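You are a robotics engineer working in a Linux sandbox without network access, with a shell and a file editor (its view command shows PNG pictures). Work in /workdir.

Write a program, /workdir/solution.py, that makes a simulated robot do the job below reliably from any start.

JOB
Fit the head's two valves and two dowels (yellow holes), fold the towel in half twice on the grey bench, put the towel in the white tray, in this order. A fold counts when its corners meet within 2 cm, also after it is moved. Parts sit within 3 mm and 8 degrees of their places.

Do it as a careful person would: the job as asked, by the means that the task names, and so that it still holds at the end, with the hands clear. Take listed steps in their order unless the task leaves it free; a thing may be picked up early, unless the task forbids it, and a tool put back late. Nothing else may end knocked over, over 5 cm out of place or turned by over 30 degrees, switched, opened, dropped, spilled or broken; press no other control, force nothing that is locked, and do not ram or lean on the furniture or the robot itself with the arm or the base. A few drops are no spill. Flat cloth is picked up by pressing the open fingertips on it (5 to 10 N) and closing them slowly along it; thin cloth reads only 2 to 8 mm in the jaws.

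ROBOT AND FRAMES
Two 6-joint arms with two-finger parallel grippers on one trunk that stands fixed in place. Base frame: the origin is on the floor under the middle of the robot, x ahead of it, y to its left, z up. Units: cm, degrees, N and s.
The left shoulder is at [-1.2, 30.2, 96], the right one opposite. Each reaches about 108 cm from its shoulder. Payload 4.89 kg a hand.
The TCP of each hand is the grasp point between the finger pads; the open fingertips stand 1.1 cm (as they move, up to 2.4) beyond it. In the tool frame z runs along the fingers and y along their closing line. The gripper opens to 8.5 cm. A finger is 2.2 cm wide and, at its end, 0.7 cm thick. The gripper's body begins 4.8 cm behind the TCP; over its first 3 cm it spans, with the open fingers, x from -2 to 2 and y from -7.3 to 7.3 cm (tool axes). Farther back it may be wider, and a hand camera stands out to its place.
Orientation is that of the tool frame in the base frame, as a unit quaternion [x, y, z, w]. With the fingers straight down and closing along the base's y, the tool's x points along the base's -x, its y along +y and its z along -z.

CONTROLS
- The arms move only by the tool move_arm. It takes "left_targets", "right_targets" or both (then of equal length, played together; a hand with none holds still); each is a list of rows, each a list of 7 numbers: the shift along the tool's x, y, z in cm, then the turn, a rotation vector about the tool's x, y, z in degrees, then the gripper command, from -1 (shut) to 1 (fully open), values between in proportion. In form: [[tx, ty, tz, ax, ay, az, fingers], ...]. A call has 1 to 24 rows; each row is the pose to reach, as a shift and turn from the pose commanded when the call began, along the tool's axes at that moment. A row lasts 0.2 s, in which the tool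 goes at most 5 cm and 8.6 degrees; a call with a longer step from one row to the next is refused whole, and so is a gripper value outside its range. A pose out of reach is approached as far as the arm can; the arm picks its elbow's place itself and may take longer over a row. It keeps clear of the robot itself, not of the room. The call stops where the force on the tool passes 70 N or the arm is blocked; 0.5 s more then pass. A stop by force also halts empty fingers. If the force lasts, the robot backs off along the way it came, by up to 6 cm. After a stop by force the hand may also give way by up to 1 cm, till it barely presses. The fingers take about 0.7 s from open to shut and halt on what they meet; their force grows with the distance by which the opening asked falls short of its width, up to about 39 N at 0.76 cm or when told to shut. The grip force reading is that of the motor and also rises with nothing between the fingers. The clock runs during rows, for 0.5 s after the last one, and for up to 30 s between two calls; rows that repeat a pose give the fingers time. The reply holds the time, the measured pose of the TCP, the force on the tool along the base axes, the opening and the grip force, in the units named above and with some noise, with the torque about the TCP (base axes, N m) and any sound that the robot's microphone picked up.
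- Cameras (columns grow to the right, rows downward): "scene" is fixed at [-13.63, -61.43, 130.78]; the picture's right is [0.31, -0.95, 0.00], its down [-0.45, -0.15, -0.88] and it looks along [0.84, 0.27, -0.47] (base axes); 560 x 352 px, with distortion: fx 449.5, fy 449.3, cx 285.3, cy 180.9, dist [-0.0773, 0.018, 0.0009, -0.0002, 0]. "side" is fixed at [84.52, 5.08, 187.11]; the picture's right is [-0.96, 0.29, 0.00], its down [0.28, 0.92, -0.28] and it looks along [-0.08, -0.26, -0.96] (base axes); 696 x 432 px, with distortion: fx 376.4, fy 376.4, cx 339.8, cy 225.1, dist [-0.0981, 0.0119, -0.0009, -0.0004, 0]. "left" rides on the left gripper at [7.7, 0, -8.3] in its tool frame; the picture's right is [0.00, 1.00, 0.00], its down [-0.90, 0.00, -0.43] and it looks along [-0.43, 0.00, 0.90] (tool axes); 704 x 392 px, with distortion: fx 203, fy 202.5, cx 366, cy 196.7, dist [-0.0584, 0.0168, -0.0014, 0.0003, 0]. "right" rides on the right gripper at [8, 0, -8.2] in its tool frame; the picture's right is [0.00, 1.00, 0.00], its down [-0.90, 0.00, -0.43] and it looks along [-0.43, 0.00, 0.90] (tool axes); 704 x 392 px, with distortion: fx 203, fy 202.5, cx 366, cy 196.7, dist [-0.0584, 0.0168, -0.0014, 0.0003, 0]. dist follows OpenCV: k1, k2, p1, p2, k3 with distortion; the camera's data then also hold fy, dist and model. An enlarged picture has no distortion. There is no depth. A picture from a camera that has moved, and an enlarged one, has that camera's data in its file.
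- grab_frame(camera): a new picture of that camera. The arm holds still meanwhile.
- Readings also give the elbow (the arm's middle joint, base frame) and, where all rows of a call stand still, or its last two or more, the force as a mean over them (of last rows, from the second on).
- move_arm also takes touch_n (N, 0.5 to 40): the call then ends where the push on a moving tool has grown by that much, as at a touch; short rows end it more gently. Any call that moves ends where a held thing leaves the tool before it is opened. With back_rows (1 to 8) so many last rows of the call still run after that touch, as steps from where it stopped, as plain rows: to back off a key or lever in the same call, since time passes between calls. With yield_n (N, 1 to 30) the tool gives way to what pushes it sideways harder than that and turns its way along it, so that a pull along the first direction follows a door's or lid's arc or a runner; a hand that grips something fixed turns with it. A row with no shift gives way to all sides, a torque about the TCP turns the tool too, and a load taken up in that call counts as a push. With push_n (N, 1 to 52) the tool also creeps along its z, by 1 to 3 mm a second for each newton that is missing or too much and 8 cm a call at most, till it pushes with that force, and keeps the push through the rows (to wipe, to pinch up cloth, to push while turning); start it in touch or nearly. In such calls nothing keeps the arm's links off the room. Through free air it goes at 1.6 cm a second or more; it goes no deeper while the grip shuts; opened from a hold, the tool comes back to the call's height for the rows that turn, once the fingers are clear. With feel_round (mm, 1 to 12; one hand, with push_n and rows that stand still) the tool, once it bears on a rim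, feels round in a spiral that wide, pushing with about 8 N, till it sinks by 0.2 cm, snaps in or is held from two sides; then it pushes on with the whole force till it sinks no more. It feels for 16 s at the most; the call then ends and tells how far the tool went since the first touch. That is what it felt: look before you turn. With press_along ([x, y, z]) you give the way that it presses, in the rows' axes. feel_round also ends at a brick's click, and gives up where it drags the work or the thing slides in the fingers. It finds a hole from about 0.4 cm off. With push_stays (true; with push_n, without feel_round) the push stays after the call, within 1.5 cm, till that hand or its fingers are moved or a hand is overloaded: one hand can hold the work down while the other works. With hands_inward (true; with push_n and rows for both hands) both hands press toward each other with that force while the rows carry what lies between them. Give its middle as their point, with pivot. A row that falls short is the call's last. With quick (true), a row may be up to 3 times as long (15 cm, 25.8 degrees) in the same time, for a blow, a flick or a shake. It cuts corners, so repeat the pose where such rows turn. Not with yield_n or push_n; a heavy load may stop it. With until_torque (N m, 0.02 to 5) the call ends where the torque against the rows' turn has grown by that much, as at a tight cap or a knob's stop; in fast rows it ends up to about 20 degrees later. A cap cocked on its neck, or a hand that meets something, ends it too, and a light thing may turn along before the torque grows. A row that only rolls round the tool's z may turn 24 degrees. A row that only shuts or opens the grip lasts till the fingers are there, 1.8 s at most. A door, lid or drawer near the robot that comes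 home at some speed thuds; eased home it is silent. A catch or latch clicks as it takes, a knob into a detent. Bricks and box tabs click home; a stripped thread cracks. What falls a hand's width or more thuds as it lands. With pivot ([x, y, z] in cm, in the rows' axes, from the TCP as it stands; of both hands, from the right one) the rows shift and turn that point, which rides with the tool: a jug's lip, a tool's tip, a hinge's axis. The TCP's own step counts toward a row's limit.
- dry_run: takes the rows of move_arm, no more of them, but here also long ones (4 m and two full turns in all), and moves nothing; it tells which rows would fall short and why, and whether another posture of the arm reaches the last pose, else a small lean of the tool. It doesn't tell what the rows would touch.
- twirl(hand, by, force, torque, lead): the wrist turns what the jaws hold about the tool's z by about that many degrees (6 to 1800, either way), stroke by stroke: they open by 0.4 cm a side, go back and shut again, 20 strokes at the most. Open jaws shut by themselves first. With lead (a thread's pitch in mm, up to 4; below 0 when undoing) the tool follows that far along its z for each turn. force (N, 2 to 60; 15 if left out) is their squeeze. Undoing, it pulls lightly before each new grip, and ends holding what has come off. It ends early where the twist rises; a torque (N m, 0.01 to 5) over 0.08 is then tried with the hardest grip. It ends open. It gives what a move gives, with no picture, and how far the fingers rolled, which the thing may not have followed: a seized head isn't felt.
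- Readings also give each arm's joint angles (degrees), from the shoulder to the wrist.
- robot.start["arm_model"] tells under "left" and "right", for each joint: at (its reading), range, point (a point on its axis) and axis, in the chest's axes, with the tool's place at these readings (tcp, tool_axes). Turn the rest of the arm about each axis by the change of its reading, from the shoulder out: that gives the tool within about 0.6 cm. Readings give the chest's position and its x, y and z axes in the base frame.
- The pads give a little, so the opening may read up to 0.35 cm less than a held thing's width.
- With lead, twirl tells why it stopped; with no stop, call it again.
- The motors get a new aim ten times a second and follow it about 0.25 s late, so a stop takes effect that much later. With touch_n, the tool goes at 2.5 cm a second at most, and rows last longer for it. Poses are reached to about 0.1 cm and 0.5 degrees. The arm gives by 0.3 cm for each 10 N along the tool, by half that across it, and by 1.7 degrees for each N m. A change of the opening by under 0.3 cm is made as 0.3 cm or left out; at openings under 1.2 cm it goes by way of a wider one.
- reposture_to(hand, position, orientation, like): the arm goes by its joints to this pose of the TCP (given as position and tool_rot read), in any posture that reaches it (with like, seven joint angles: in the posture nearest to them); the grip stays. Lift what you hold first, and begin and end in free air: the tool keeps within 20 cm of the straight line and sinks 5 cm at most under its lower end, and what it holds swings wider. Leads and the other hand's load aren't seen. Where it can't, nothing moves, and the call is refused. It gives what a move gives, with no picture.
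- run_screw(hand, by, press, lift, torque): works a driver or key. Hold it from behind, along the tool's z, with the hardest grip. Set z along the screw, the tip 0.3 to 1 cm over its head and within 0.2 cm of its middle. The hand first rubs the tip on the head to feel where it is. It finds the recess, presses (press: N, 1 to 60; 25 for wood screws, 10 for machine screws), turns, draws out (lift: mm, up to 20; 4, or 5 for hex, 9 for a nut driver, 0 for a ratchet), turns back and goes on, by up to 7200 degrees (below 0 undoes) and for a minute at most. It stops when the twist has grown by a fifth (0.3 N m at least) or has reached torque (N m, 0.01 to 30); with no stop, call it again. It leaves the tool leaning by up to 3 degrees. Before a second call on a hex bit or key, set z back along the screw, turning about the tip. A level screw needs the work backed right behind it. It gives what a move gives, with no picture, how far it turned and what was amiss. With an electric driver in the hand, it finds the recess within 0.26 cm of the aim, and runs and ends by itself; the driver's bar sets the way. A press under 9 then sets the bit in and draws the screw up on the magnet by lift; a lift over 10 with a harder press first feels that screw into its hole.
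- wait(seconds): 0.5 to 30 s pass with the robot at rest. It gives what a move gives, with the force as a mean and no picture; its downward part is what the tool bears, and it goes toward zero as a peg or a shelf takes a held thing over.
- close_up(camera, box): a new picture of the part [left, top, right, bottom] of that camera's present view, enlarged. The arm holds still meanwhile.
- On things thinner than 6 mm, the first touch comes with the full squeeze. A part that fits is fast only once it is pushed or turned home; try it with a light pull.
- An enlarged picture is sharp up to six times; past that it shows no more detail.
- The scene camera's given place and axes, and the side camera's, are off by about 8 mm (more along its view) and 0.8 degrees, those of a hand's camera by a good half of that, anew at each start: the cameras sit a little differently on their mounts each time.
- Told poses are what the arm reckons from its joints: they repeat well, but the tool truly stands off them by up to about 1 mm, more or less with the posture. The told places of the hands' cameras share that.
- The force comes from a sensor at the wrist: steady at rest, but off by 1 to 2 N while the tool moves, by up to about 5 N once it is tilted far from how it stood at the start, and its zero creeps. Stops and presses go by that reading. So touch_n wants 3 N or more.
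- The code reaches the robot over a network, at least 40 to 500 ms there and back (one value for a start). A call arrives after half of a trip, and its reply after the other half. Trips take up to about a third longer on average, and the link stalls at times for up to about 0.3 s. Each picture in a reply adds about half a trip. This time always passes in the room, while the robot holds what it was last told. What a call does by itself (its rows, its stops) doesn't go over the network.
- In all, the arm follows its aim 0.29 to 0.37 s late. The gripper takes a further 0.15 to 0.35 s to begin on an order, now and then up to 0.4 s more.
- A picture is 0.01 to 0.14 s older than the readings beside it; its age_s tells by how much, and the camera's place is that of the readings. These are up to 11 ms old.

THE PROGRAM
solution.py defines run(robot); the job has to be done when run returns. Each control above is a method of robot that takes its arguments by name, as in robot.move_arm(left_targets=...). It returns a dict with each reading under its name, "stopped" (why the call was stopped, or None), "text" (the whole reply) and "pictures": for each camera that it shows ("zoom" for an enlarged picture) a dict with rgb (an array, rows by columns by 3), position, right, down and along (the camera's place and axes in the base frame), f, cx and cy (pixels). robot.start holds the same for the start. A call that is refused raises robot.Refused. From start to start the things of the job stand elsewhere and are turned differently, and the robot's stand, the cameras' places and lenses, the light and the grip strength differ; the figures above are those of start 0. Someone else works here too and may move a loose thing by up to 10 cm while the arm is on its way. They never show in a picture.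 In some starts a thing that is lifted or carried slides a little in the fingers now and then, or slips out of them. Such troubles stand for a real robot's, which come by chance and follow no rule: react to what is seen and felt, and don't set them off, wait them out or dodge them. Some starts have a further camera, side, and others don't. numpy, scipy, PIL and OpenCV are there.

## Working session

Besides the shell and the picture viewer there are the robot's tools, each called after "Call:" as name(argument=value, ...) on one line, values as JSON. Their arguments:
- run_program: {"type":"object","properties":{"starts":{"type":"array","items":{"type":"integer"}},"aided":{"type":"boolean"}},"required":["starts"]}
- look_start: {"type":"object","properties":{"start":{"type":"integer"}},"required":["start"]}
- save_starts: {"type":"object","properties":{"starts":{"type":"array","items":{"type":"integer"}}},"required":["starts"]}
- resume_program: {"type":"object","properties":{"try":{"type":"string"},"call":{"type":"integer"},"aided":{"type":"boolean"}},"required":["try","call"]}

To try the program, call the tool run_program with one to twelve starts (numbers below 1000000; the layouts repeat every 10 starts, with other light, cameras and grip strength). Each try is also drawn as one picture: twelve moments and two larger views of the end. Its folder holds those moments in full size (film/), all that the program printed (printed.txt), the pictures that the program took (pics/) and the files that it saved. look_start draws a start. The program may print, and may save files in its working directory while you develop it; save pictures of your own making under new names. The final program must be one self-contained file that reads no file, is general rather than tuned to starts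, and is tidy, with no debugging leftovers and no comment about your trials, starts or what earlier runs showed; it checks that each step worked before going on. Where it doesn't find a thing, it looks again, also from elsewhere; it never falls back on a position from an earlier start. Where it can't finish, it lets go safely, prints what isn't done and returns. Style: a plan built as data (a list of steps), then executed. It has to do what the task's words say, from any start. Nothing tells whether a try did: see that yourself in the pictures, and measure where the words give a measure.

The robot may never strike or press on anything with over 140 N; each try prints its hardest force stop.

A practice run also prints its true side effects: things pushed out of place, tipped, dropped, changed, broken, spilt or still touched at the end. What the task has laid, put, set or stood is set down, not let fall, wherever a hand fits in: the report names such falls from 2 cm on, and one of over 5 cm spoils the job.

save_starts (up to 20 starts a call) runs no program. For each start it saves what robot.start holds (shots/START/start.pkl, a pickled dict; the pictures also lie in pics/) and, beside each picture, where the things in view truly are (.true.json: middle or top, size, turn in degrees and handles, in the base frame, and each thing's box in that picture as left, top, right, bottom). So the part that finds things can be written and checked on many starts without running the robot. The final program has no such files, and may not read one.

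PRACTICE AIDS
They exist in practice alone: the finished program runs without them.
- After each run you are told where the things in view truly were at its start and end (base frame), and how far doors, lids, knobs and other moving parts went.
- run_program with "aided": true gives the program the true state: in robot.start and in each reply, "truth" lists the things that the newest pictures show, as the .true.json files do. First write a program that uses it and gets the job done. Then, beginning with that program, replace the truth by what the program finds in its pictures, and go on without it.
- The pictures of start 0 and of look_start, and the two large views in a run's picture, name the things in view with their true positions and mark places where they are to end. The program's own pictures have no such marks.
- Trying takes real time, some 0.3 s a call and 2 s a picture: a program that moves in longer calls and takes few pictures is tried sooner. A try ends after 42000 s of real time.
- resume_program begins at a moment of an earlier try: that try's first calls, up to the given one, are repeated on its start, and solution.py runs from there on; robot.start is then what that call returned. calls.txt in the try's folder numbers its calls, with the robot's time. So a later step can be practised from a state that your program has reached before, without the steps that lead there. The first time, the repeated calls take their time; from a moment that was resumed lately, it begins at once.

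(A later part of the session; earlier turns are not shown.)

```bash
cd /workdir && cat src/20_arm.py src/40_rig.py src/52_boxes.py
```

```text
# ---------------------------------------------------------------- arms and clearance

class Box:
    """An upright box that the arms keep clear of."""

    def __init__(self, middle, size, yaw=0.0):
        self.middle, self.half = np.asarray(middle, float), np.asarray(size, float) / 2
        self.yaw, self.axes = yaw, turn([0.0, 0.0, yaw])

    @classmethod
    def spanning(cls, low, high):
        return cls(np.add(low, high) / 2, np.subtract(high, low))

    def corners(self, margin=0.0):
        return self.middle + (CUBE * (self.half + margin)) @ self.axes.T

    def edges(self, eye):
        """For each edge of the top, points on it and its direction."""
        corners = self.corners()[[1, 3, 7, 5]]
        return [(np.linspace(a, b, 22)[2:-2], unit(b - a)) for a, b in zip(corners, np.roll(corners, -1, axis=0))]

    def distance(self, points):
        beyond = np.abs((points - self.middle) @ self.axes) - self.half
        return np.linalg.norm(np.maximum(beyond, 0), axis=-1) + np.minimum(beyond.max(axis=-1), 0)


class Tray(Box):
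    """A box that is open at the top."""

    WALL, FLOOR = 0.6, 0.4

    def distance(self, points):
        hollow = Box(self.middle + (50 + self.FLOOR) * UP, 2 * (self.half + [-self.WALL, -self.WALL, 50]), self.yaw)
        return np.maximum(super().distance(points), -hollow.distance(points))


BENCH = 73.0
BENCH_LOW, BENCH_HIGH = np.array([57.3, -74.5]), np.array([109.6, 16.8])
ROOM = {"bench": Box.spanning((*BENCH_LOW, 0), (*BENCH_HIGH, BENCH)),
        "side wall": Box.spanning((-50, -100, 0), (130, -75, 250)),
        "door": Box.spanning((-50, -100, 0), (41, -72.3, 250)),
        "back wall": Box.spanning((110, -100, 0), (130, 100, 250)),
        "shelf": Box.spanning((69.7, 20, 0), (115, 120, 200))}


@functools.cache
def hand_spheres(opening):
    """Spheres (x, y, z, radius) that cover the hand, in tool axes from the shut fingertips."""
    end, gap = -tip_retreat(opening), opening / 2
    spheres = [(0, 0, z, 4.6) for z in (-14, -17, -20, -23)] + [(0, 0, -28, 5.8)]
    spheres += [(-4.2, 0, -11.8, 2.6), (-4.2, 0, -13.8, 2.6), (8.2, 0.7, -12.4, 2.8), (8.2, -0.7, -12.4, 2.8)]
    for side in (-1, 1):
        spheres += [(x, side * (gap + 0.35), end - 0.35, 0.4) for x in (-0.75, 0, 0.75)]
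        spheres += [(x, side * (gap + 0.65), end - z, 0.7) for x in (-0.5, 0.5) for z in (1.4, 2.4, 3.4)]
        spheres += [(x * width, side * (gap + y), end - z, 0.7) for x in (-1, 0, 1)
                    for width, y, z in ((1.4, 0.75, 4.45), (0.7, 1.6, 4.7), (0.85, 2.5, 5.1))]
        joint = np.array([0, side * (gap + 2.1), end - 6.5, 1.75])
        knuckle = np.array([0, side * (5.4 + 0.1 * opening), -9.3 - 0.2 * opening, 1.9])
        spheres += [*np.linspace(joint, knuckle, 4), (0, side * 1.5, -9.5, 2.7)]
    return np.array(spheres, float)


class Arm:
    """Kinematics of one arm in its elbow-up, wrist-down posture."""

    def __init__(self, model, chest):
        points, axes = np.array(model["point"]), np.array(model["axis"])
        self.base = points[0] + chest
        self.offset = (points[5] - points[0]) @ axes[1]
        self.forearm_offset = (points[4] - points[0]) @ axes[1]
        self.upper = length(cross(points[3] - points[1], axes[1]))
        self.fore = length(points[4] - points[3])
        self.wrist = abs((points[6] - points[5]) @ axes[5])
        self.hand = abs((np.array(model["tcp"]) - points[5]) @ axes[6]) + TIP
        self.load = np.zeros((0, 4))

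    def solve(self, pose):
        """Spheres that cover the arm's links, the roll of the last joint and the arm's bearing."""
        axes = axes_of(pose)
        centre = pose[:3] - self.hand * axes[:, 2] - self.base
        radius = length(centre[:2])
        if radius < 25:
            return None
        aim = bearing(centre) - np.degrees(np.arcsin(self.offset / radius))
        out, side = heading(aim), heading(aim + 90)
        link = cross(side, axes[:, 2])
        if length(link) < 0.35:
            return None
        link = unit(link)
        wrist = centre + self.wrist * link - self.offset * side
        span = length(wrist)
        if not 25 < span < self.upper + self.fore - 1.0:
            return None
        along = (self.upper ** 2 - self.fore ** 2 + span ** 2) / (2 * span)
        elbow = along * wrist / span + np.sqrt(self.upper ** 2 - along ** 2) * cross(wrist / span, side)
        pitch = (np.arctan2((wrist - elbow) @ -UP, (wrist - elbow) @ out) + np.arctan2(link @ -UP, link @ -out))
        if link @ out > 0.5 or np.degrees(pitch) > 179:
            return None
        inward = np.sign(self.offset) * side
        spheres = [(*(p + self.forearm_offset * side), 5.0) for p in np.linspace(elbow, wrist, 8)]
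        spheres += [(*(wrist - 0.5 * inward), 5.1), (*(wrist + 7 * inward), 5.0), (*elbow, 8.0)]
        spheres += [(*(centre + k * link), 5.3) for k in (5.0, self.wrist + 1.5)]
        spheres = np.array(spheres) + [*self.base, 0.0]
        roll = np.degrees(np.arctan2(link @ axes[:, 1], link @ axes[:, 0]))
        return spheres, roll, aim

    def unwound(self, pose):
        """The same pose, with the yaw that lies within the last joint's range."""
        solved = self.solve(pose)
        if solved is None:
            return pose
        near = solved[1] + solved[2]
        return np.r_[pose[:5], near + wrap(pose[5] - near)]

    def spheres(self, pose, opening):
        """Spheres that cover the hand, its load and the arm, or None where the pose is out of reach."""
        solved = self.solve(pose)
        if solved is None or abs(solved[1]) > 168 or abs(pose[5] - solved[1] - solved[2]) > 120:
            return None
        hand = np.vstack([hand_spheres(round(opening, 1)), self.load])
        hand[:, :3] = pose[:3] + hand[:, :3] @ axes_of(pose).T
        return np.vstack([hand, solved[0]])

    def clearance(self, pose, opening, obstacles):
        """The least room to spare, of which parts far from the fingertips need more. The wrist always minds the bench."""
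        spheres = self.spheres(pose, opening)
        if spheres is None:
            return -100.0
        radii = spheres[:, 3] + np.minimum(0.025 * np.linalg.norm(spheres[:, :3] - pose[:3], axis=1), 0.6)
        over_bench = (ROOM["bench"].distance(spheres[-5:, :3]) - radii[-5:]).min() - 1.0
        return float(min(over_bench, *((thing.distance(spheres[:, :3]) - radii).min() for thing in obstacles)))


class Spheres:
    """An obstacle that is made up of spheres."""

    def __init__(self, spheres):
        self.spheres = np.asarray(spheres, float)

    def distance(self, points):
        apart = np.linalg.norm(points[..., None, :] - self.spheres[:, :3], axis=-1)
        return (apart - self.spheres[:, 3]).min(axis=-1)


# ---------------------------------------------------------------- the robot

HUBS = {LEFT: (62.0, 5.0), RIGHT: (62.0, -42.0)}
CAREFUL_BELOW = 86.0


def finger_outlines(opening):
    """Corner sets, in tool axes from the shut fingertips, of what a hand's camera sees of it."""
    end, gap = -tip_retreat(opening), opening / 2
    parts = [list(itertools.product((-2.2, 2.2), (-4.2, 4.2), (-7.0, -9.5)))]
    for side in (-1, 1):
        pad = [(gap - 0.15, end + 0.2), (gap + 0.9, end + 0.2), (gap + 1.5, end - 0.6),
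               (gap + 1.6, end - 4.2), (gap - 0.15, end - 4.2)]
        links = [(gap - 0.2, end - 3.7), (gap + 3.3, end - 4.2), (7.3, -9.0), (0.8, -9.0)]
        parts.append([(x, side * y, z) for x in (-1.3, 1.3) for y, z in pad])
        parts.append([(x, side * y, z) for x in (-2.1, 2.1) for y, z in links])
    return [np.array(part, float) for part in parts]


def exposure(poses):
    """How long a way takes, weighted by how far a load would fall and how near to the bench's front edge."""
    path = np.vstack([between(a, b, 4.0, 8.0) for a, b in zip(poses, poses[1:])])
    height, inside = path[:, 2] - BENCH, path[:, 0] - BENCH_LOW[0]
    return np.sum(0.02 * height + 1 / (1 + np.exp((inside - 3 - 0.6 * height) / 3)))


def low_ways(start, goal):
    """Ways that keep low till they are well over the bench."""
    for ahead, aside, lift, rise in itertools.product((0, 6, 12, 20), (-4, 0, 4, 10, 20), (0, 3.5), (0, 6, 12)):
        inland = shifted(start, (ahead, aside, lift))
        top = max(inland[2] + rise, goal[2])
        for shares, short in itertools.product(((0, 0), (0, 1), (0.12, 0.12), (0.5, 0.7), (1, 1)), (0.0, 0.3)):
            low, high = start[3:] + np.outer(shares, (goal - start)[3:])
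            yield [shifted(start, lift * UP), np.r_[inland[:3], low], np.r_[inland[:2], top, high],
                   np.r_[goal[:2] + short * (inland - goal)[:2], top, goal[3:]], goal]


class Rig:
    """The robot's controls in terms of poses in the base frame."""

    def __init__(self, robot):
        self.robot, self.state = robot, robot.start
        chest = np.array(robot.start["chest position"], float)
        self.arms = {hand: Arm(robot.start["arm_model"][hand], chest) for hand in (LEFT, RIGHT)}
        self.asked = {hand: self.opening(hand) for hand in self.arms}
        self.mounts = {hand: np.zeros(6) for hand in self.arms}
        self.obstacles = {}

    def call(self, control, **arguments):
        reply = getattr(self.robot, control)(**arguments)
        if "left_position" in reply and "right_position" in reply:
            self.state = reply
        return reply

    def tool(self, hand):
        axes = Rotation.from_quat(self.state[hand + "_tool_rot"]).as_matrix()
        return np.array(self.state[hand + "_position"], float), axes

    def pose(self, hand):
        tcp, axes = self.tool(hand)
        return self.arms[hand].unwound(pose_from(tcp + TIP * axes[:, 2], axes))

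    def opening(self, hand):
        return float(self.state[hand + "_opening"])

    def force(self, hand):
        return np.array(self.state[hand + "_contact_force"], float)

    def row(self, hand, pose, opening):
        tcp, axes = self.tool(hand)
        goal = axes_of(pose)
        shift = axes.T @ (pose[:3] - TIP * goal[:, 2] - tcp)
        fingers = np.clip(2 * opening / FULL_OPENING - 1, -1, 1)
        return [round(float(v), 4) for v in (*shift, *turn_of(axes.T @ goal), fingers)]

    def play(self, paths, openings=None, **options):
        """Runs through one pose a row, for one hand or both. Tells why it stopped early, or None."""
        count = len(next(iter(paths.values())))
        calls = -(-count // 22)
        for part in np.array_split(np.arange(count), calls):
            targets = {}
            for hand, path in paths.items():
                widths = (openings or {}).get(hand, [self.asked[hand]] * count)
                targets[hand + "_targets"] = [self.row(hand, path[k], widths[k]) for k in part]
                self.asked[hand] = widths[part[-1]]
            reply = self.call("move_arm", **targets, **options)
            stopped = reply["stopped"] or next((key for key in reply if "out of reach" in key), None)
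            if stopped:
                return stopped
        return None

    def path(self, hand, poses, step=4.0, angle=8.0):
        stations = [self.pose(hand)] + [self.arms[hand].unwound(pose) for pose in poses]
        return np.vstack([between(a, b, step, angle) for a, b in zip(stations, stations[1:])])

    def move(self, hand, *poses, step=4.0, angle=8.0, **options):
        """Goes straight from pose to pose."""
        return self.play({hand: self.path(hand, poses, step, angle)}, **options)

    def move_both(self, goals, step=3.0, angle=8.0, **options):
        """Takes the hands through their lists of poses in step with each other."""
        paths = {hand: [self.pose(hand)] for hand in goals}
        for poses in zip(*goals.values()):
            ends = {hand: self.arms[hand].unwound(pose) for hand, pose in zip(goals, poses)}
            count = max(len(between(paths[hand][-1], ends[hand], step, angle)) for hand in goals)
            for hand, path in paths.items():
                path.extend(np.linspace(path[-1], ends[hand], count + 1)[1:])
        return self.play({hand: path[1:] for hand, path in paths.items()}, **options)

    def shift(self, hand, by, **options):
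        return self.move(hand, shifted(self.pose(hand), np.asarray(by, float)), **options)

    def grip(self, hand, opening, rows=1, **options):
        """Sets the opening in so many even steps and tells what it then reads."""
        widths = [*np.linspace(self.opening(hand), opening, rows + 1)[1:], opening]
        self.play({hand: [self.pose(hand)] * len(widths)}, {hand: widths}, **options)
        return self.opening(hand)

    def stand(self, hand, rows, **options):
        return self.play({hand: [self.pose(hand)] * rows}, **options)

    def surroundings(self, hand, without=()):
        """All that this hand and its arm keep clear of, the other arm included."""
        things = [thing for name, thing in self.obstacles.items() if name not in without]
        other = LEFT if hand == RIGHT else RIGHT
        spheres = self.arms[other].spheres(self.pose(other), self.opening(other))
        if spheres is not None and other not in without:
            things.append(Spheres(spheres + [0, 0, 0, 0.5]))
        return things

    def clearance(self, hand, pose, opening, without=()):
        arm = self.arms[hand]
        return arm.clearance(arm.unwound(pose), opening, self.surroundings(hand, without))

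    def route(self, hand, goal, opening):
        """Of some simple ways to the goal that keep clear of everything, the shortest or the safest for a load."""
        arm, things = self.arms[hand], self.surroundings(hand)
        start, goal = self.pose(hand), arm.unwound(goal)
        margins = [np.clip(arm.clearance(pose, opening, things) - 0.2, -9.0, 2.0) for pose in (start, goal)]
        if margins[1] < -0.2:
            raise Setback(f"the {hand} hand has no room at {np.round(goal[:3])}")

        @functools.cache
        def is_clear(a, b):
            for pose in between(np.array(a), np.array(b), 2.0, 6.0)[::-1]:
                needed = min(2.0, *(margin + 0.1 * length(pose[:2] - end[:2])
                                    for margin, end in zip(margins, (start, goal))))
                if arm.clearance(pose, opening, things) < needed:
                    return False
            return True

        def withdrawn(pose, rise, inward=0.0, leaning=1.0):
            return make_pose([*(pose[:2] + inward * (HUBS[hand] - pose[:2])), pose[2] + rise],
                             leaning * pose[3:5], pose[5])

        ways = [[goal]]
        for manner in itertools.product((0, 5, 12, 22), (0.0, 0.25, 0.6, 1.0, (1.0, 0.0)), (1.0, 0.0)):
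            first, last = withdrawn(start, *manner), withdrawn(goal, *manner)
            ways += [[first, goal], [last, goal], [(first + last) / 2, goal], [first, last, goal]]
            ways.append([withdrawn(start, manner[0]), first, last, withdrawn(goal, manner[0]), goal])
        ways.sort(key=lambda way: sum(length(b[:3] - a[:3]) + 1 for a, b in zip([start] + way, way)))
        if len(arm.load):
            ways = sorted([*ways, *low_ways(start, goal)], key=lambda way: exposure([start, *way]))
        for way in ways:
            if all(is_clear(tuple(a), tuple(b)) for a, b in zip([start] + way, way)):
                return way
        raise Setback(f"the {hand} hand has no clear way to {np.round(goal[:3])}")

    def unwind(self, hand):
        """Rolls the hand back a little if its last joint is near an end of its range."""
        roll = self.state[hand + "_joint angles"][-1] * (1 if hand == LEFT else -1)
        if abs(roll) > 168:
            self.play({hand: self.pose(hand) - np.outer([7, 14, 21], [0, 0, 0, 0, 0, np.sign(roll)])})

    def travel(self, hand, goal, opening=None):
        """Goes to a pose through free air, feeling its way where it comes down among the things on the bench."""
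        self.unwind(hand)
        path = self.path(hand, self.route(hand, goal, max(self.opening(hand), opening or 0.0)))
        if opening is not None:
            self.asked[hand] = opening
        free = 1 + max(np.flatnonzero((path[:, 2] > CAREFUL_BELOW) | (path[:, 0] < BENCH_LOW[0])), default=len(path))
        stopped = self.play({hand: path[:free]})
        if not stopped and free < len(path):
            stopped = self.play({hand: path[free:]}, touch_n=12)
        if stopped or length(self.pose(hand)[:3] - goal[:3]) > 1.0:
            raise Setback(f"the {hand} hand did not arrive ({stopped or 'out of reach'})")

    def view(self, camera, picture):
        hidden = []
        for hand, arm in self.arms.items():
            pose, opening = self.pose(hand), self.opening(hand)
            spheres = arm.spheres(pose, opening)
            if hand == camera:
                hidden += [pose[:3] + part @ axes_of(pose).T for part in finger_outlines(opening)]
            elif spheres is not None:
                hidden += [sphere[:3] + 0.85 * sphere[3] * CUBE for sphere in spheres]
        return View(picture, self.mounts.get(camera, np.zeros(6)), hidden)

    def look(self, camera):
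        return self.view(camera, self.call("grab_frame", camera=camera)["pictures"][camera])

    def lens(self, hand, pose):
        """The view, without a new picture, that a hand's camera has at a pose."""
        start, picture = self.robot.start, dict(self.robot.start["pictures"][hand])
        axes = axes_of(pose)
        change = axes @ Rotation.from_quat(start[hand + "_tool_rot"]).as_matrix().T
        offset = np.subtract(picture["position"], start[hand + "_position"])
        picture.update({k: change @ picture[k] for k in ("right", "down", "along")})
        picture["position"] = pose[:3] - TIP * axes[:, 2] + change @ offset
        return View(picture, self.mounts[hand])

    def share_seen(self, hand, pose, points):
        """The share of the points that a hand's camera sees at a pose, past its fingers and their load."""
        load = np.vstack([sphere[:3] + sphere[3] * CUBE for sphere in self.arms[hand].load])
        lens = self.lens(hand, pose)
        lens.hidden = [pose[:3] + part @ axes_of(pose).T for part in [load, *finger_outlines(self.opening(hand))]]
        return lens.sample(lens.open_part(), points).mean()

    def zoom(self, hand, place, radius):
        """An enlarged picture of what lies within the radius of a place."""
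        lens = self.lens(hand, self.pose(hand))
        pixels = lens.project(place + radius * np.vstack([lens.axes.T, -lens.axes.T]))
        size = np.array(lens.rgb.shape[1::-1])
        low = np.clip(pixels.min(axis=0), 0, size - 40)
        high = np.clip(pixels.max(axis=0), low + 40, size)
        reply = self.call("close_up", camera=hand, box=[int(v) for v in (*low, *high)])
        return self.view(hand, reply["pictures"]["zoom"])

    def facing(self, hand, place, distance, lean, yaw, off_axis=(0.0, 0.0)):
        """The pose at which a hand's camera has the place at this distance and off its axis."""
        lens = self.lens(hand, make_pose((0, 0, 0), lean, yaw))
        return make_pose(place - lens.place - distance * lens.axes @ unit([*off_axis, 1.0]), lean, yaw)

    def inspect(self, hand, points, distance, wish, unlike=(), rise=0.25):
        """An enlarged picture of the points, from where they are in sight along about the wished way."""
        place = points.mean(axis=0)
        choices = []
        for lean_x, lean_y, yaw in itertools.product(range(-15, 46, 10), range(-35, 36, 10), range(-120, 121, 30)):
            pose = self.facing(hand, place, distance, (lean_x, lean_y), yaw, (0.0, -rise))
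            eye = self.lens(hand, pose).place
            way = unit(place - eye)
            sight = points[:, None] - np.arange(1.5, 13, 0.8)[:, None] * way
            hidden = np.any([thing.distance(sight) < 0.1 for thing in self.obstacles.values()
                             if isinstance(thing, Box)], axis=(0, 2)).mean()
            alike = sum(max(0.0, 0.5 - length(way - unit(place - view.place))) for view in unlike)
            effort = 0.002 * length(pose[3:] - self.pose(hand)[3:])
            choices.append((length(way - unit(wish)) + 2 * hidden + 2 * alike + effort, pose))
        self.travel(hand, self.first_free(hand, choices, self.opening(hand), 1.2))
        return self.zoom(hand, place, np.linalg.norm(points - place, axis=1).max() + 1.5)

    def first_free(self, hand, choices, opening, room):
        """Of pairs of cost and pose, the cheapest pose that has this much room."""
        for _, pose in sorted(choices, key=lambda choice: choice[0]):
            if self.clearance(hand, pose, opening) > room:
                return pose
        raise Setback(f"the {hand} hand has no room")


# ---------------------------------------------------------------- finding the block and the tray

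BLOCK_SIZE, TRAY_SIZE = (14.0, 5.0, 3.6), (28.0, 21.5, 2.8)


def warmth(view):
    """How much redder than the picture's greys each pixel is: wood is warm, the towel is cold."""
    image = view.smooth(0.7) + 3
    ratio = np.log(image[..., 0] / image[..., 2])
    greys = ratio[(np.abs(ratio) < 0.3) & (image[..., 1] > 25)]
    return ratio - np.float32(np.percentile(greys, 30) if len(greys) else 0)


def woodness(view):
    return np.clip((warmth(view) - 0.42) / 0.12, -1, 1) * view.open_part()


def blueness(view):
    return np.clip((-warmth(view) - 0.3) / 0.1, -1, 1) * view.open_part()


def whiteness(view):
    shade, free = np.log(view.smooth(0.7).min(axis=2) + 3), view.open_part()
    chart = Chart(BENCH_LOW, BENCH_HIGH, 1)
    on_bench = chart.draw(view, shade, BENCH)[chart.draw(view, free * (np.abs(warmth(view)) < 0.4), BENCH) > 0.99]
    if len(on_bench) < 50:
        return 0 * free
    return np.clip((shade - np.float32(np.percentile(on_bench, 45)) - 0.25) / 0.1, -1, 1) * free


def find_box(views, name, likeness, size):
    """The box of this size on the bench whose outline best encloses what looks like it."""
    marks = [likeness(view) for view in views]
    chart = Chart(BENCH_LOW - 3, BENCH_HIGH - [0, 10], 3)
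    drawn = np.array([chart.draw(view, mark, BENCH + size[2]) for view, mark in zip(views, marks)])
    agreed = (drawn.sum(axis=0) > 0.3 * np.abs(drawn).sum(axis=0) + 0.1).astype(np.uint8)
    lines = outlines(cv2.morphologyEx(agreed, cv2.MORPH_OPEN, np.ones((7, 7), np.uint8)))
    if not lines or cv2.contourArea(lines[0]) < 0.3 * size[0] * size[1] * chart.scale ** 2:
        raise Setback(f"the {name} is not to be seen")
    middle, _, yaw = cv2.minAreaRect(chart.place(lines[0]).astype(np.float32))
    sums = [np.cumsum(np.pad(mark, 1), axis=1) for mark in marks]

    def box(values):
        return Box((*values[:2], BENCH + size[2] / 2), size, values[2])

    def enclosed(values):
        total = 0.0
        for view, running in zip(views, sums):
            hull = cv2.convexHull(view.project(box(values).corners()).astype(np.float32))[:, 0] + [0.5, 1]
            line = np.vstack([np.linspace(a, b, 40) for a, b in zip(hull, np.roll(hull, -1, axis=0))])
            along = ndimage.map_coordinates(running, ((line[1:] + line[:-1]) / 2).T[::-1], order=1, mode="nearest")
            total += along @ np.diff(line[:, 1])
        return total

    fits = [climb(enclosed, (*middle, yaw + quarter), (0.6, 0.6, 3.0)) for quarter in (0, 90)]
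    return box(max(fits, key=lambda fit: fit[1])[0])


def find_tray(views):
    tray = find_box(views, "tray", whiteness, TRAY_SIZE)
    for blur in (0.4, 0.15):
        tray, _ = Edges(views, tray.middle, blur, None).fit(
            lambda values: Tray((*values[:2], BENCH + TRAY_SIZE[2] / 2), TRAY_SIZE, values[2]),
            (*tray.middle[:2], tray.yaw), (2 * blur, 2 * blur, 4 * blur))
    return tray


def find_heap(views):
    """A box round all that is blue."""
    chart = Chart(BENCH_LOW, BENCH_HIGH, 2)
    votes = sum(chart.draw(view, blueness(view), BENCH + 1) for view in views)
    lines = outlines(votes > 0.5)
    if not lines:
        raise Setback("the towel is not to be seen")
    middle, size, yaw = cv2.minAreaRect(chart.place(lines[0]).astype(np.float32))
    return Box((*middle, BENCH + 2.0), (*size, 4.0), yaw)
```

```bash
cd /workdir && cat dev/fake.py /tmp/t4.py dev/lib.py dev/common.py dev/dbg.py dev/lg.sh; sed -n 1,40p src/50_head.py; ls runs | tail -20
```

```text
import sys; sys.path.insert(0,'/workdir/dev')
from lib import *
import lib
lib.note=lambda *a:None
_s=open('/workdir/dev/common.py').read()
for l in _s.split('\n'):
    if l.startswith(('CAL=','TRAYS=')): exec(l)
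def fake_scene(n):
    rig=Rig(Fake(n)); scene=Scene(rig); scene.note_head(Head(np.array(CAL[n][0])))
    return scene
def truths(n):
    T={}
    for d in sorted(glob.glob(f'/workdir/runs/091_start[89]{n}'))[:1]:
        for f in sorted(glob.glob(d+'/v0[0-2]*.pkl')):
            for t in pickle.load(open(f,'rb'))['truth'] or []: T.setdefault((t['name'],round(t['centre'][1]) if 'dowel' in t['name'] else 0,'centre' in t),t)
    return [t for t in T.values() if 'centre' in t]
def full_scene(n):
    scene=fake_scene(n); rig=scene.rig; scene.valves={}
    P=rig.P={LEFT:REST[LEFT],RIGHT:REST[RIGHT]}; rig.pose=lambda h:rig.arms[h].unwound(P[h])
    rig.obstacles['tray']=Tray((*TRAYS[n][:2],BENCH+1.4),TRAY_SIZE,TRAYS[n][2])
    for t in truths(n):
        c=np.array(t['centre'])
        if t['name']=='valve block': rig.obstacles['block']=Box((*c[:2],BENCH+1.8),BLOCK_SIZE,t['yaw']+90)
        if 'dowel' in t['name']: scene.loose.append(Part(DOWEL,c+UP,-UP))
        if 'lapped' in t['name']:
            k=BIG_VALVE if 'big' in t['name'] else SMALL_VALVE
            p=scene.valves[k.name[:3]]=Part.lying(k,c-3.87*heading(t['yaw']+90),t['yaw']+90); scene.loose.append(p)
    return scene
import sys; sys.path.insert(0,'/workdir/dev')
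from fake import *
import time
def rooms(rig,part,hold):
    arm=rig.arms[RIGHT]; pose=arm.unwound(hold_pose(part,hold)[0]); jaw=jaw_for(part,hold)
    r={k:round(min(arm.clearance(shifted(pose,z*UP),jaw,[t]) for z in (0,3.5)),2) for k,t in rig.obstacles.items() if k!='bench'}
    return {k:v for k,v in r.items() if v<1.2}
def job(n,k,bs=(0,0),hs=(0,0)):
    scene=full_scene(n); rig=scene.rig; part=scene.loose[k]
    b=rig.obstacles['block']; rig.obstacles['block']=Box(b.middle+[*bs,0],BLOCK_SIZE,b.yaw)
    scene.loose=[Part(p.kind,p.top+np.array([*bs,0])*(p.kind==DOWEL),p.axis) for p in scene.loose]
    scene.note_head(Head(scene.head.holes+[*hs,0]))
    scene.avoid_all_but(part); t=time.time(); cost,hold=best_hold(rig,part)
    return (n,part.kind.name,bs,hs,round(cost,1),hold and np.round(hold,1).tolist(),hold and rooms(rig,part,hold),'%.0fs'%(time.time()-t))
if __name__=='__main__':
    from multiprocessing import Pool
    with Pool(2) as p:
        for r in p.starmap(job,eval(sys.argv[1])): print(*r)
import glob,pickle,sys,os
for f in sorted(glob.glob('/workdir/src/*.py')): exec(compile(open(f).read(),f,'exec'))
def note(*a): print(*a)
from mont import mont
np.set_printoptions(precision=2,suppress=True,linewidth=160)
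class Fake:
    def __init__(s,n): s.start=pickle.load(open(f'/workdir/shots/{n}/start.pkl','rb'))
def load(run,n,mount=None):
    run=glob.glob(f'/workdir/runs/{run}*')[0] if not os.path.isdir(str(run)) else run
    d=pickle.load(open(f'{run}/v{n:03d}.pkl','rb'))
    vs=sorted(glob.glob(f'{run}/v[0-9]*.pkl'),key=lambda f:int(f.split('/v')[-1][:-4])); ps=sorted([f for f in glob.glob(f'{run}/pics/*.png')],key=lambda f:int(os.path.basename(f).split('_')[0]))
    f=ps[len(ps)-len(vs)+vs.index(f'{run}/v{n:03d}.pkl')]
    d['picture']['rgb']=cv2.imread(f)[:,:,::-1].copy()
    v=View(d['picture'],d['mount'] if mount is None else mount,d['hidden']); v.d=d
    return v
def bgr(v): return np.ascontiguousarray(v.rgb[:,:,::-1])
def views(run):
    run=glob.glob(f'/workdir/runs/{run}*')[0]
    return sorted(int(f.split('/v')[-1][:-4]) for f in glob.glob(f'{run}/v[0-9]*.pkl'))
def setup(robot):
    if 'arm_model' not in robot.start: robot.start['arm_model']=ARM_MODEL
    for h in (LEFT,RIGHT):
        if h not in robot.start['pictures']:
            robot.start['pictures'][h]=robot.grab_frame(camera=h)['pictures'][h]
    rig=Rig(robot); rig.truth=robot.start.get('truth')
    rig.obstacles=dict(bench=Box.spanning((57.4,-74.5,0),(109.6,16.8,73)),wall=Box.spanning((-50,-100,0),(130,-75,250)),back=Box.spanning((110,-100,0),(130,100,250)),shelf=Box.spanning((69.7,20,0),(115,120,200)))
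    if rig.truth:
        for t in tru(rig,'scraped cylinder head'): rig.obstacles['head']=Box(t['centre'],t['size'],t['yaw'])
    return rig
def towel(rig):
    t=tru(rig,'towel')[0]; P('towel',t['own_corners'],t['lies_open'],t['top_z']); return np.array(t['own_corners'])
def st(rig,h,tag=''):
    s=rig.state; P(tag,rig.ncall,s['time_s'],rig.pose(h),'F',s[h+'_contact_force'],'o',s[h+'_opening'],s[h+'_grasp_force'])

CAL={0: ([[64.062, -35.73, 83.03], [72.681, -38.622, 83.03]], [-0.143, 0.962, -0.144, -0.114, -0.356, -0.351]), 1: ([[74.197, -46.166, 83.03], [65.973, -42.316, 83.03]], [-0.022, 0.096, 0.791, -0.256, -0.267, -0.042]), 2: ([[70.937, -39.364, 83.03], [66.62, -47.353, 83.03]], [-0.303, 0.71, 0.055, -0.205, -0.049, -0.112]), 3: ([[68.963, -42.487, 83.03], [74.094, -34.994, 83.03]], [0.09, -0.14, 0.493, 0.308, -0.506, -0.135]), 4: ([[73.585, -36.205, 83.03], [65.752, -31.612, 83.03]], [0.16, 0.105, 0.301, 0.064, -0.177, 0.379]), 5: ([[70.53, -51.306, 83.03], [77.957, -46.083, 83.03]], [0.345, 0.2, -0.629, 0.633, 0.497, 0.209]), 6: ([[72.07, -47.807, 83.03], [68.8, -39.336, 83.03]], [0.378, 0.096, 0.672, -0.199, -0.027, 0.675]), 7: ([[74.956, -37.355, 83.03], [65.883, -37.639, 83.03]], [-0.321, -0.287, 0.39, 0.106, -0.907, -0.317]), 8: ([[66.763, -39.344, 83.03], [74.051, -44.759, 83.03]], [-0.245, 0.313, -0.518, -0.243, -0.011, -0.103]), 9: ([[73.898, -42.679, 83.03], [64.926, -44.059, 83.03]], [0.099, 0.178, -0.251, 0.074, -0.067, 0.145])}
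def resumed(robot,n=3):
    rig=setup(robot); rig.obstacles={}
    for h in (LEFT,RIGHT):
        if rig.opening(h)<1.5: rig.asked[h]=0.0
    scene=Scene(rig); rig.mounts[RIGHT]=np.array(CAL[n][1]); scene.note_head(Head(np.array(CAL[n][0])))
    return rig,scene
def tw(rig,tag=''):
    t=tru(rig,'towel')[0]; C=np.array(t['own_corners']); L('  TOWEL',tag,C,t['lies_open'],t['top_z']); return C
def peek(rig,tag,at,r=14,cams=('scene',)):
    for c in cams:
        if c in (LEFT,RIGHT): rig.look(c); continue
        if c not in PEEK: PEEK[c]=rig.look(c)
        p=PEEK[c].project(np.array(at,float)); k=r*PEEK[c].focal[0]/length(at-PEEK[c].place)
        rig.view(c,rig.call('close_up',camera=c,box=[max(0,int(v)) for v in (*(p-[k*1.4,k]),*(p+[k*1.4,k]))])['pictures']['zoom'])
    return tw(rig,tag)
PEEK={}
def HOOK(tag):
    rig=RIGS[-1]
    if tag in ('before','look','down'): rig.look(LEFT); rig.look(RIGHT); C=tw(rig,tag)
    else: rig.look('scene'); C=tw(rig,tag)
    return dict(zip((RIGHT,LEFT),sorted(C[np.argsort(C[:,2])[:2]],key=lambda c:c[1])))
def corners(rig,o):
    tw(rig); cs=o.corners(); note('corners',None,[(c.tip[:2].round(1).tolist(),round(c.inward),float(c.reach)) for c in cs]); return cs

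def trace(e):
    import traceback
    return '' if isinstance(e,Setback) else ''.join(traceback.format_tb(e.__traceback__)[-3:])
def tw(rig,tag=''):
    t=tru(rig,'towel')
    if not t: return
    t=t[0]; C=np.array(t['own_corners']); d=np.linalg.norm(C[:,None]-C,axis=2).max()
    L('  TOWEL',tag,C,t['lies_open'],t['top_z'],*(['SPREAD',d] if d<9 else [])); return C
def HOOK(tag):
    rig=RIGS[-1]
    if rig.truth: rig.look('scene'); tw(rig,tag)
def few(plan,*tries): return [s._replace(tries=t) for s,t in zip(plan,tries)]
TRAYS={0: (96.5, -58.4, -89.0), 1: (96.6, -51.7, -88.0), 2: (95.7, -53.8, -90.0), 3: (95.7, -53.8, -90.0), 4: (96.7, -55.9, -91.0), 5: (95.9, -47.5, -90.0), 6: (94.6, -52.8, -91.0), 7: (97.1, -55.2, -90.0), 8: (96.8, -51.6, -92.0), 9: (96.1, -48.6, -89.0)}
# ---- development hooks
import pickle, time
ARM_MODEL={'left': {'at': [31.33, 24.16, 0.0, 69.09, 93.24, 90.09, 31.34], 'range': [[-170.0, 170.0], [-95.0, 112.0], [0.0, 0.0], [2.0, 164.0], [-66.0, 273.0], [-170.0, 170.0], [-175.0, 175.0]], 'point': [[6.0, 42.0, 0.0], [-1.18, 30.21, 0.0], [-1.18, 30.21, 0.0], [20.5, 32.36, 38.78], [53.93, 12.01, 36.55], [47.32, 1.16, 36.55], [55.87, -4.03, 26.55]], 'axis': [[0.0, 0.0, -1.0], [0.52, 0.8542, 0.0], [0.0, 0.0, 0.0], [0.52, 0.8542, 0.0], [-0.52, -0.8542, 0.0], [0.8542, -0.52, -0.0003], [-0.0006, -0.0015, 1.0]], 'slides': [False, False, False, False, False, False, False], 'tcp': [55.88, -4.01, 12.34], 'tool_axes': [[-1.0, -0.0001, -0.0006], [-0.0001, 1.0, 0.0015], [0.0006, 0.0015, -1.0]]}, 'right': {'at': [-38.17, -15.92, 0.0, 119.69, 103.8, 89.96, -38.13], 'range': [[-170.0, 170.0], [-95.0, 112.0], [0.0, 0.0], [2.0, 164.0], [-66.0, 273.0], [-170.0, 170.0], [-175.0, 175.0]], 'point': [[6.0, -42.0, 0.0], [14.53, -31.15, 0.0], [14.53, -31.15, 0.0], [-2.73, -34.25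, 40.87], [27.2, -57.78, 31.54], [35.05, -47.79, 31.54], [42.92, -53.97, 21.55]], 'axis': [[0.0, 0.0, 1.0], [0.618, 0.7862, 0.0], [0.0, 0.0, 0.0], [0.618, 0.7862, 0.0], [-0.618, -0.7862, 0.0], [-0.7862, 0.618, -0.0006], [0.0009, 0.0001, -1.0]], 'slides': [False, False, False, False, False, False, False], 'tcp': [42.93, -53.97, 7.34], 'tool_axes': [[-1.0, 0.0007, -0.0009], [0.0007, 1.0, 0.0001], [0.0009, 0.0001, -1.0]]}}
def P(*a): print(*[np.round(x,2).tolist() if isinstance(x,(np.ndarray,float,np.floating)) else x for x in a],flush=True)
def tru(rig,name):
    return [t for t in (rig.truth or []) if t['name']==name]
_call=Rig.call
def _c(self,control,**k):
    r=_call(self,control,**k)
    if r.get('truth'): self.truth=r['truth']
    self.ncall=getattr(self,'ncall',0)+1
    known=('stopped','text','truth','pictures','time_s','chest position','chest axes')
    extra={a:b for a,b in r.items() if a not in known and not a.startswith(('left_','right_')) and 'joints allow' not in a and not a.startswith(("stopped","hardest press","stops so far"))}
    if control=='move_arm' and (extra or (r['stopped'] and 'as much as was asked' not in r['stopped'])): L('   [%d]'%self.ncall,str(r['stopped'])[:110],str(extra)[:200])
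    return r
Rig.call=_c; Rig.truth=None; Rig.ncall=0
_view=Rig.view
def _v(self,camera,picture):
    v=_view(self,camera,picture)
    p={a:b for a,b in picture.items() if a!='rgb'}
    pickle.dump(dict(picture=p,mount=self.mounts.get(camera,np.zeros(6)),hidden=v.hidden,truth=self.truth,camera=camera,poses={h:self.pose(h) for h in self.arms},openings={h:self.opening(h) for h in self.arms}),open('v%03d.pkl'%self.ncall,'wb'))
    return v
Rig.view=_v
RIGS=[]
_init=Rig.__init__
def _i(self,robot):
    _init(self,robot); RIGS.append(self); self.truth=robot.start.get('truth')
Rig.__init__=_i
LOG=open('log.txt','w')
def _r(x):
    if isinstance(x,(np.ndarray,float,np.floating)): return np.round(x,2).tolist()
    if isinstance(x,dict): return {k:_r(v) for k,v in x.items()}
    if isinstance(x,(list,tuple)): return [_r(v) for v in x]
    return x
def L(*a): print(*[_r(x) for x in a],file=LOG,flush=True)
def note(tag,part=None,*a):
    rig=RIGS[-1]; extra=[]
    if isinstance(part,Part):
        extra=[part.kind.name]
        ts=[t for t in rig.truth or [] if 'lapped' in t['name'] or 'dowel' in t['name']]
        if ts:
            t=min(ts,key=lambda t:length(part.middle-t['centre'])); extra+=['<',t['name'][:5],part.middle-t['centre'],'tilt',t['tilt'],round(angle_between(part.axis,-UP)),'>']
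        else: extra+=[part.middle]
    elif part is not None: extra=[part]
    L(getattr(rig,'ncall',0),'%.0fs'%rig.state['time_s'],tag,*extra,*a)
#!/bin/sh
# lg.sh RUN [pattern]
for d in /workdir/runs/$1*; do echo "== $(basename $d)"; grep -E "${2:-TOWEL|hem|pull|tips|SETBACK|corners|pinched|packet|tray \[|refound|no room|   \[}" $d/log.txt | tr -d "[]'" | sed 's/, /,/g' | cut -c1-${W:-170}; done
# ---------------------------------------------------------------- finding the head

DECK = BENCH + 10.03
RING_RADIUS, RING_SPACING = 0.815, 9.08


def circle(centre, radius, count=48):
    """Points on level circles, one row of them for each radius."""
    return centre + np.multiply.outer(radius, np.array([heading(a) for a in np.arange(count) * 360 / count]))


def fit_circle(points):
    """The centre, radius and scatter of points on a level circle."""
    flat = points[:, :2]
    *centre, rest = np.linalg.lstsq(np.c_[2 * flat, np.ones(len(flat))], (flat ** 2).sum(axis=1), rcond=None)[0]
    radii = np.linalg.norm(flat - centre, axis=1)
    return np.array([*centre, points[0, 2]]), radii.mean(), radii.std()


def outlines(mask, least=1):
    found = cv2.findContours(mask.astype(np.uint8), cv2.RETR_EXTERNAL, cv2.CHAIN_APPROX_NONE)[0]
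    return sorted((line[:, 0] for line in found if len(line) >= least), key=cv2.contourArea, reverse=True)


def yellowness(view):
    """How yellow each pixel is, and whether it is as yellow as the rings round the dowel holes."""
    image = view.smooth(0.8)
    yellow = np.minimum(image[..., 0], 1.15 * image[..., 1]) - image[..., 2]
    return yellow, (yellow > 0.36 * image.max(axis=2)) & (yellow > 14)


def yellow_rings(view):
    """The centre and the outer edge's pixels of each yellow ring that shows whole."""
    yellow, mask = yellowness(view)
    rings = []
    for line in outlines(mask, 16):
        hull = cv2.convexHull(line)[:, 0]
        if len(hull) < 6:
            continue
        centre, radius, scatter = fit_circle(view.on_level(hull, DECK))
084_start80
084_start81
085_start72
086_start72
087_start71
088_start80
089_start80
090_start80
091_start82
091_start83
091_start84
091_start85
091_start86
091_start87
091_start88
091_start89
091_start90
091_start91
091_start92
091_start93
```

```bash
cd /workdir && ls runs/091_start91 | head; ls runs/091_start91/film; grep -l -E "leant on|blocked" runs/091_*/log.txt; grep -h -E "leant on|blocked" runs/091_*/log.txt | cut -c1-200 | head; for n in 86 87 91 93; do echo == $n; grep -E "STEP|SETBACK|hold|close|guess|last" runs/091_start$n/log.txt | tr -d "[]'" | sed 's/, /,/g' | cut -c1-150 | tail -22; done
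```

```text
calls.txt
film
film.png
log.txt
pics
printed.txt
solution.py
v003.pkl
v005.pkl
v007.pkl
00_0s.png
01_24s.png
02_53s.png
03_71s.png
04_109s.png
05_153s.png
06_195s.png
07_250s.png
08_314s.png
09_373s.png
10_484s.png
11_586s.png
== 86
359 684s guess big valve < dowel 15.92,-1.82,-3.78 tilt 0 82 > 0.33
359 684s guess big valve < dowel 36.97,-5.89,-3.78 tilt 0 82 > 0.3
359 684s guess big valve < big l -0.4,0.14,-1.08 tilt 65 82 > 0.26
364 699s close big valve < dowel 29.94,-1.56,-3.78 tilt 0 82 > 0.13
368 703s close big valve < dowel 15.72,-1.75,-3.78 tilt 0 82 > 0.35
372 709s close big valve < dowel 37.35,-5.94,-3.78 tilt 0 82 > 0.27
376 714s close big valve < big l 0.01,-0.02,-1.08 tilt 65 82 > 0.19
380 726s close big valve < big l 6.42,-3.42,-0.68 tilt 65 82 > 0.22
384 733s close big valve < dowel 15.99,2.13,-3.38 tilt 0 82 > 0.31
388 745s close big valve < small -1.27,11.79,6.15 tilt 0 82 > 0.08
392 750s close big valve < small -4.61,1.16,6.15 tilt 0 82 > 0.22
392 750s SETBACK Setback(no part is where one seemed to be) 
393 756s STEP set the second valve into its guide
406 774s guess big valve < dowel 30.01,-1.87,-3.78 tilt 0 82 > 0.31
406 774s guess big valve < big l -0.16,-0.1,-1.08 tilt 65 82 > 0.26
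406 774s guess big valve < small 2.74,-9.33,-3.88 tilt 0 82 > 0.24
406 774s guess big valve < small -12.72,20.63,-4.67 tilt 0 70 > 0.18
411 788s close big valve < dowel 29.96,-1.54,-3.78 tilt 0 82 > 0.17
415 794s close big valve < big l 0.12,0.5,-1.08 tilt 65 82 > 0.2
420 808s close big valve < dowel 16.1,2.3,-3.38 tilt 0 82 > 0.26
424 813s close big valve < big l -10.56,-6.69,-0.68 tilt 65 82 > 0.17
424 813s SETBACK Setback(no part is where one seemed to be) 
== 87
382 699s guess dowel < big l 0.68,9.73,-4.35 tilt 0 90 > 0.32
382 699s guess dowel < dowel -6.39,7.02,0.05 tilt 90 90 > 0.27
382 699s guess dowel < dowel -11.1,-13.58,0.05 tilt 90 90 > 0.27
386 711s close dowel < dowel -0.06,-0.01,0.05 tilt 90 90 > 0.66
387 711s hold inf None
387 711s SETBACK Setback(the hand has no room at the dowel) 
388 713s STEP set the second dowel into its hole
401 730s guess dowel < dowel -0.16,0.19,0.05 tilt 90 90 > 0.32
401 730s guess dowel < dowel -6.21,6.66,0.05 tilt 90 90 > 0.25
401 730s guess dowel < dowel -10.57,-13.73,0.05 tilt 90 90 > 0.24
401 730s guess dowel < dowel -9.59,-13.31,0.05 tilt 90 90 > 0.22
406 744s close dowel < dowel -0.08,-0.01,0.05 tilt 90 90 > 0.66
407 744s hold inf None
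407 744s SETBACK Setback(the hand has no room at the dowel) 
408 746s STEP set the second dowel into its hole
421 766s guess dowel < dowel -0.12,0.19,0.05 tilt 90 90 > 0.33
421 766s guess dowel < dowel -6.75,7.29,0.05 tilt 90 90 > 0.27
421 766s guess dowel < dowel -10.2,-13.46,0.05 tilt 90 90 > 0.23
421 766s guess dowel < dowel -11.29,-13.6,0.05 tilt 90 90 > 0.23
426 782s close dowel < dowel -0.07,-0.0,0.05 tilt 90 90 > 0.67
427 782s hold inf None
427 782s SETBACK Setback(the hand has no room at the dowel) 
== 91
268 474s guess small valve < small 34.01,4.49,0.02 tilt 83 83 > 0.35
268 474s guess small valve < small 39.15,3.99,0.02 tilt 83 83 > 0.29
268 474s guess small valve < big l 7.38,-8.93,-3.98 tilt 0 83 > 0.21
273 489s close small valve < small 0.19,-0.24,0.02 tilt 83 83 > 0.45
278 496s hold inf None
278 496s SETBACK Setback(the hand has no room at the small valve) 
279 499s STEP set the second valve into its guide
292 516s guess small valve < small -0.06,0.12,0.02 tilt 83 83 > 0.48
292 516s guess small valve < small 39.84,4.23,0.02 tilt 83 83 > 0.36
292 516s guess small valve < small 33.99,4.42,0.02 tilt 83 83 > 0.34
292 516s guess small valve < big l 7.25,-8.79,-3.98 tilt 0 83 > 0.21
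297 531s close small valve < small 0.08,-0.27,0.02 tilt 83 83 > 0.42
302 537s hold inf None
302 537s SETBACK Setback(the hand has no room at the small valve) 
303 540s STEP set the second valve into its guide
316 558s guess small valve < small -0.03,0.14,0.02 tilt 83 83 > 0.5
316 558s guess small valve < small 35.74,4.53,0.02 tilt 83 83 > 0.35
316 558s guess small valve < big l 7.43,-8.96,-3.98 tilt 0 83 > 0.21
316 558s guess small valve < small -2.86,-3.92,0.02 tilt 83 83 > 0.18
321 573s close small valve < small -0.03,-0.06,0.02 tilt 83 83 > 0.56
326 579s hold inf None
326 579s SETBACK Setback(the hand has no room at the small valve) 
== 93
253 431s close dowel < dowel 0.38,-2.94,0.0 tilt 0 0 > 0.19
253 431s SETBACK Setback(no part is where one seemed to be) 
254 432s STEP set the second dowel into its hole
271 455s close dowel < dowel 0.36,-2.58,0.0 tilt 0 0 > 0.13
271 455s SETBACK Setback(no part is where one seemed to be) 
272 457s STEP set the second dowel into its hole
289 480s close dowel < dowel 0.44,-2.77,0.0 tilt 0 0 > 0.15
289 480s SETBACK Setback(no part is where one seemed to be) 
290 482s STEP set the second dowel into its hole
307 507s close dowel < dowel 0.4,-3.02,0.0 tilt 0 0 > 0.21
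307 507s SETBACK Setback(no part is where one seemed to be) 
308 509s STEP set the second dowel into its hole
321 528s guess dowel < big l 10.45,-1.55,-3.7 tilt 0 0 > 0.31
321 528s guess dowel < big l 37.21,24.13,-3.7 tilt 0 0 > 0.17
321 528s guess dowel < big l -7.38,31.92,-3.7 tilt 0 0 > 0.15
321 528s guess dowel < dowel 8.08,-20.54,-4.15 tilt 0 90 > 0.15
326 541s close dowel < big l 10.38,-1.72,-3.7 tilt 0 0 > 0.15
330 561s close dowel < dowel 0.15,0.96,6.43 tilt 0 0 > 0.28
334 566s close dowel < dowel -0.07,0.17,0.83 tilt 1 0 > 0.44
335 566s hold 1.22 0,180,0.35,1
337 570s last dowel < dowel -0.28,0.07,0.83 tilt 1 0 > 0.43
340 576s SETBACK Setback(the fingers missed the dowel) 
```

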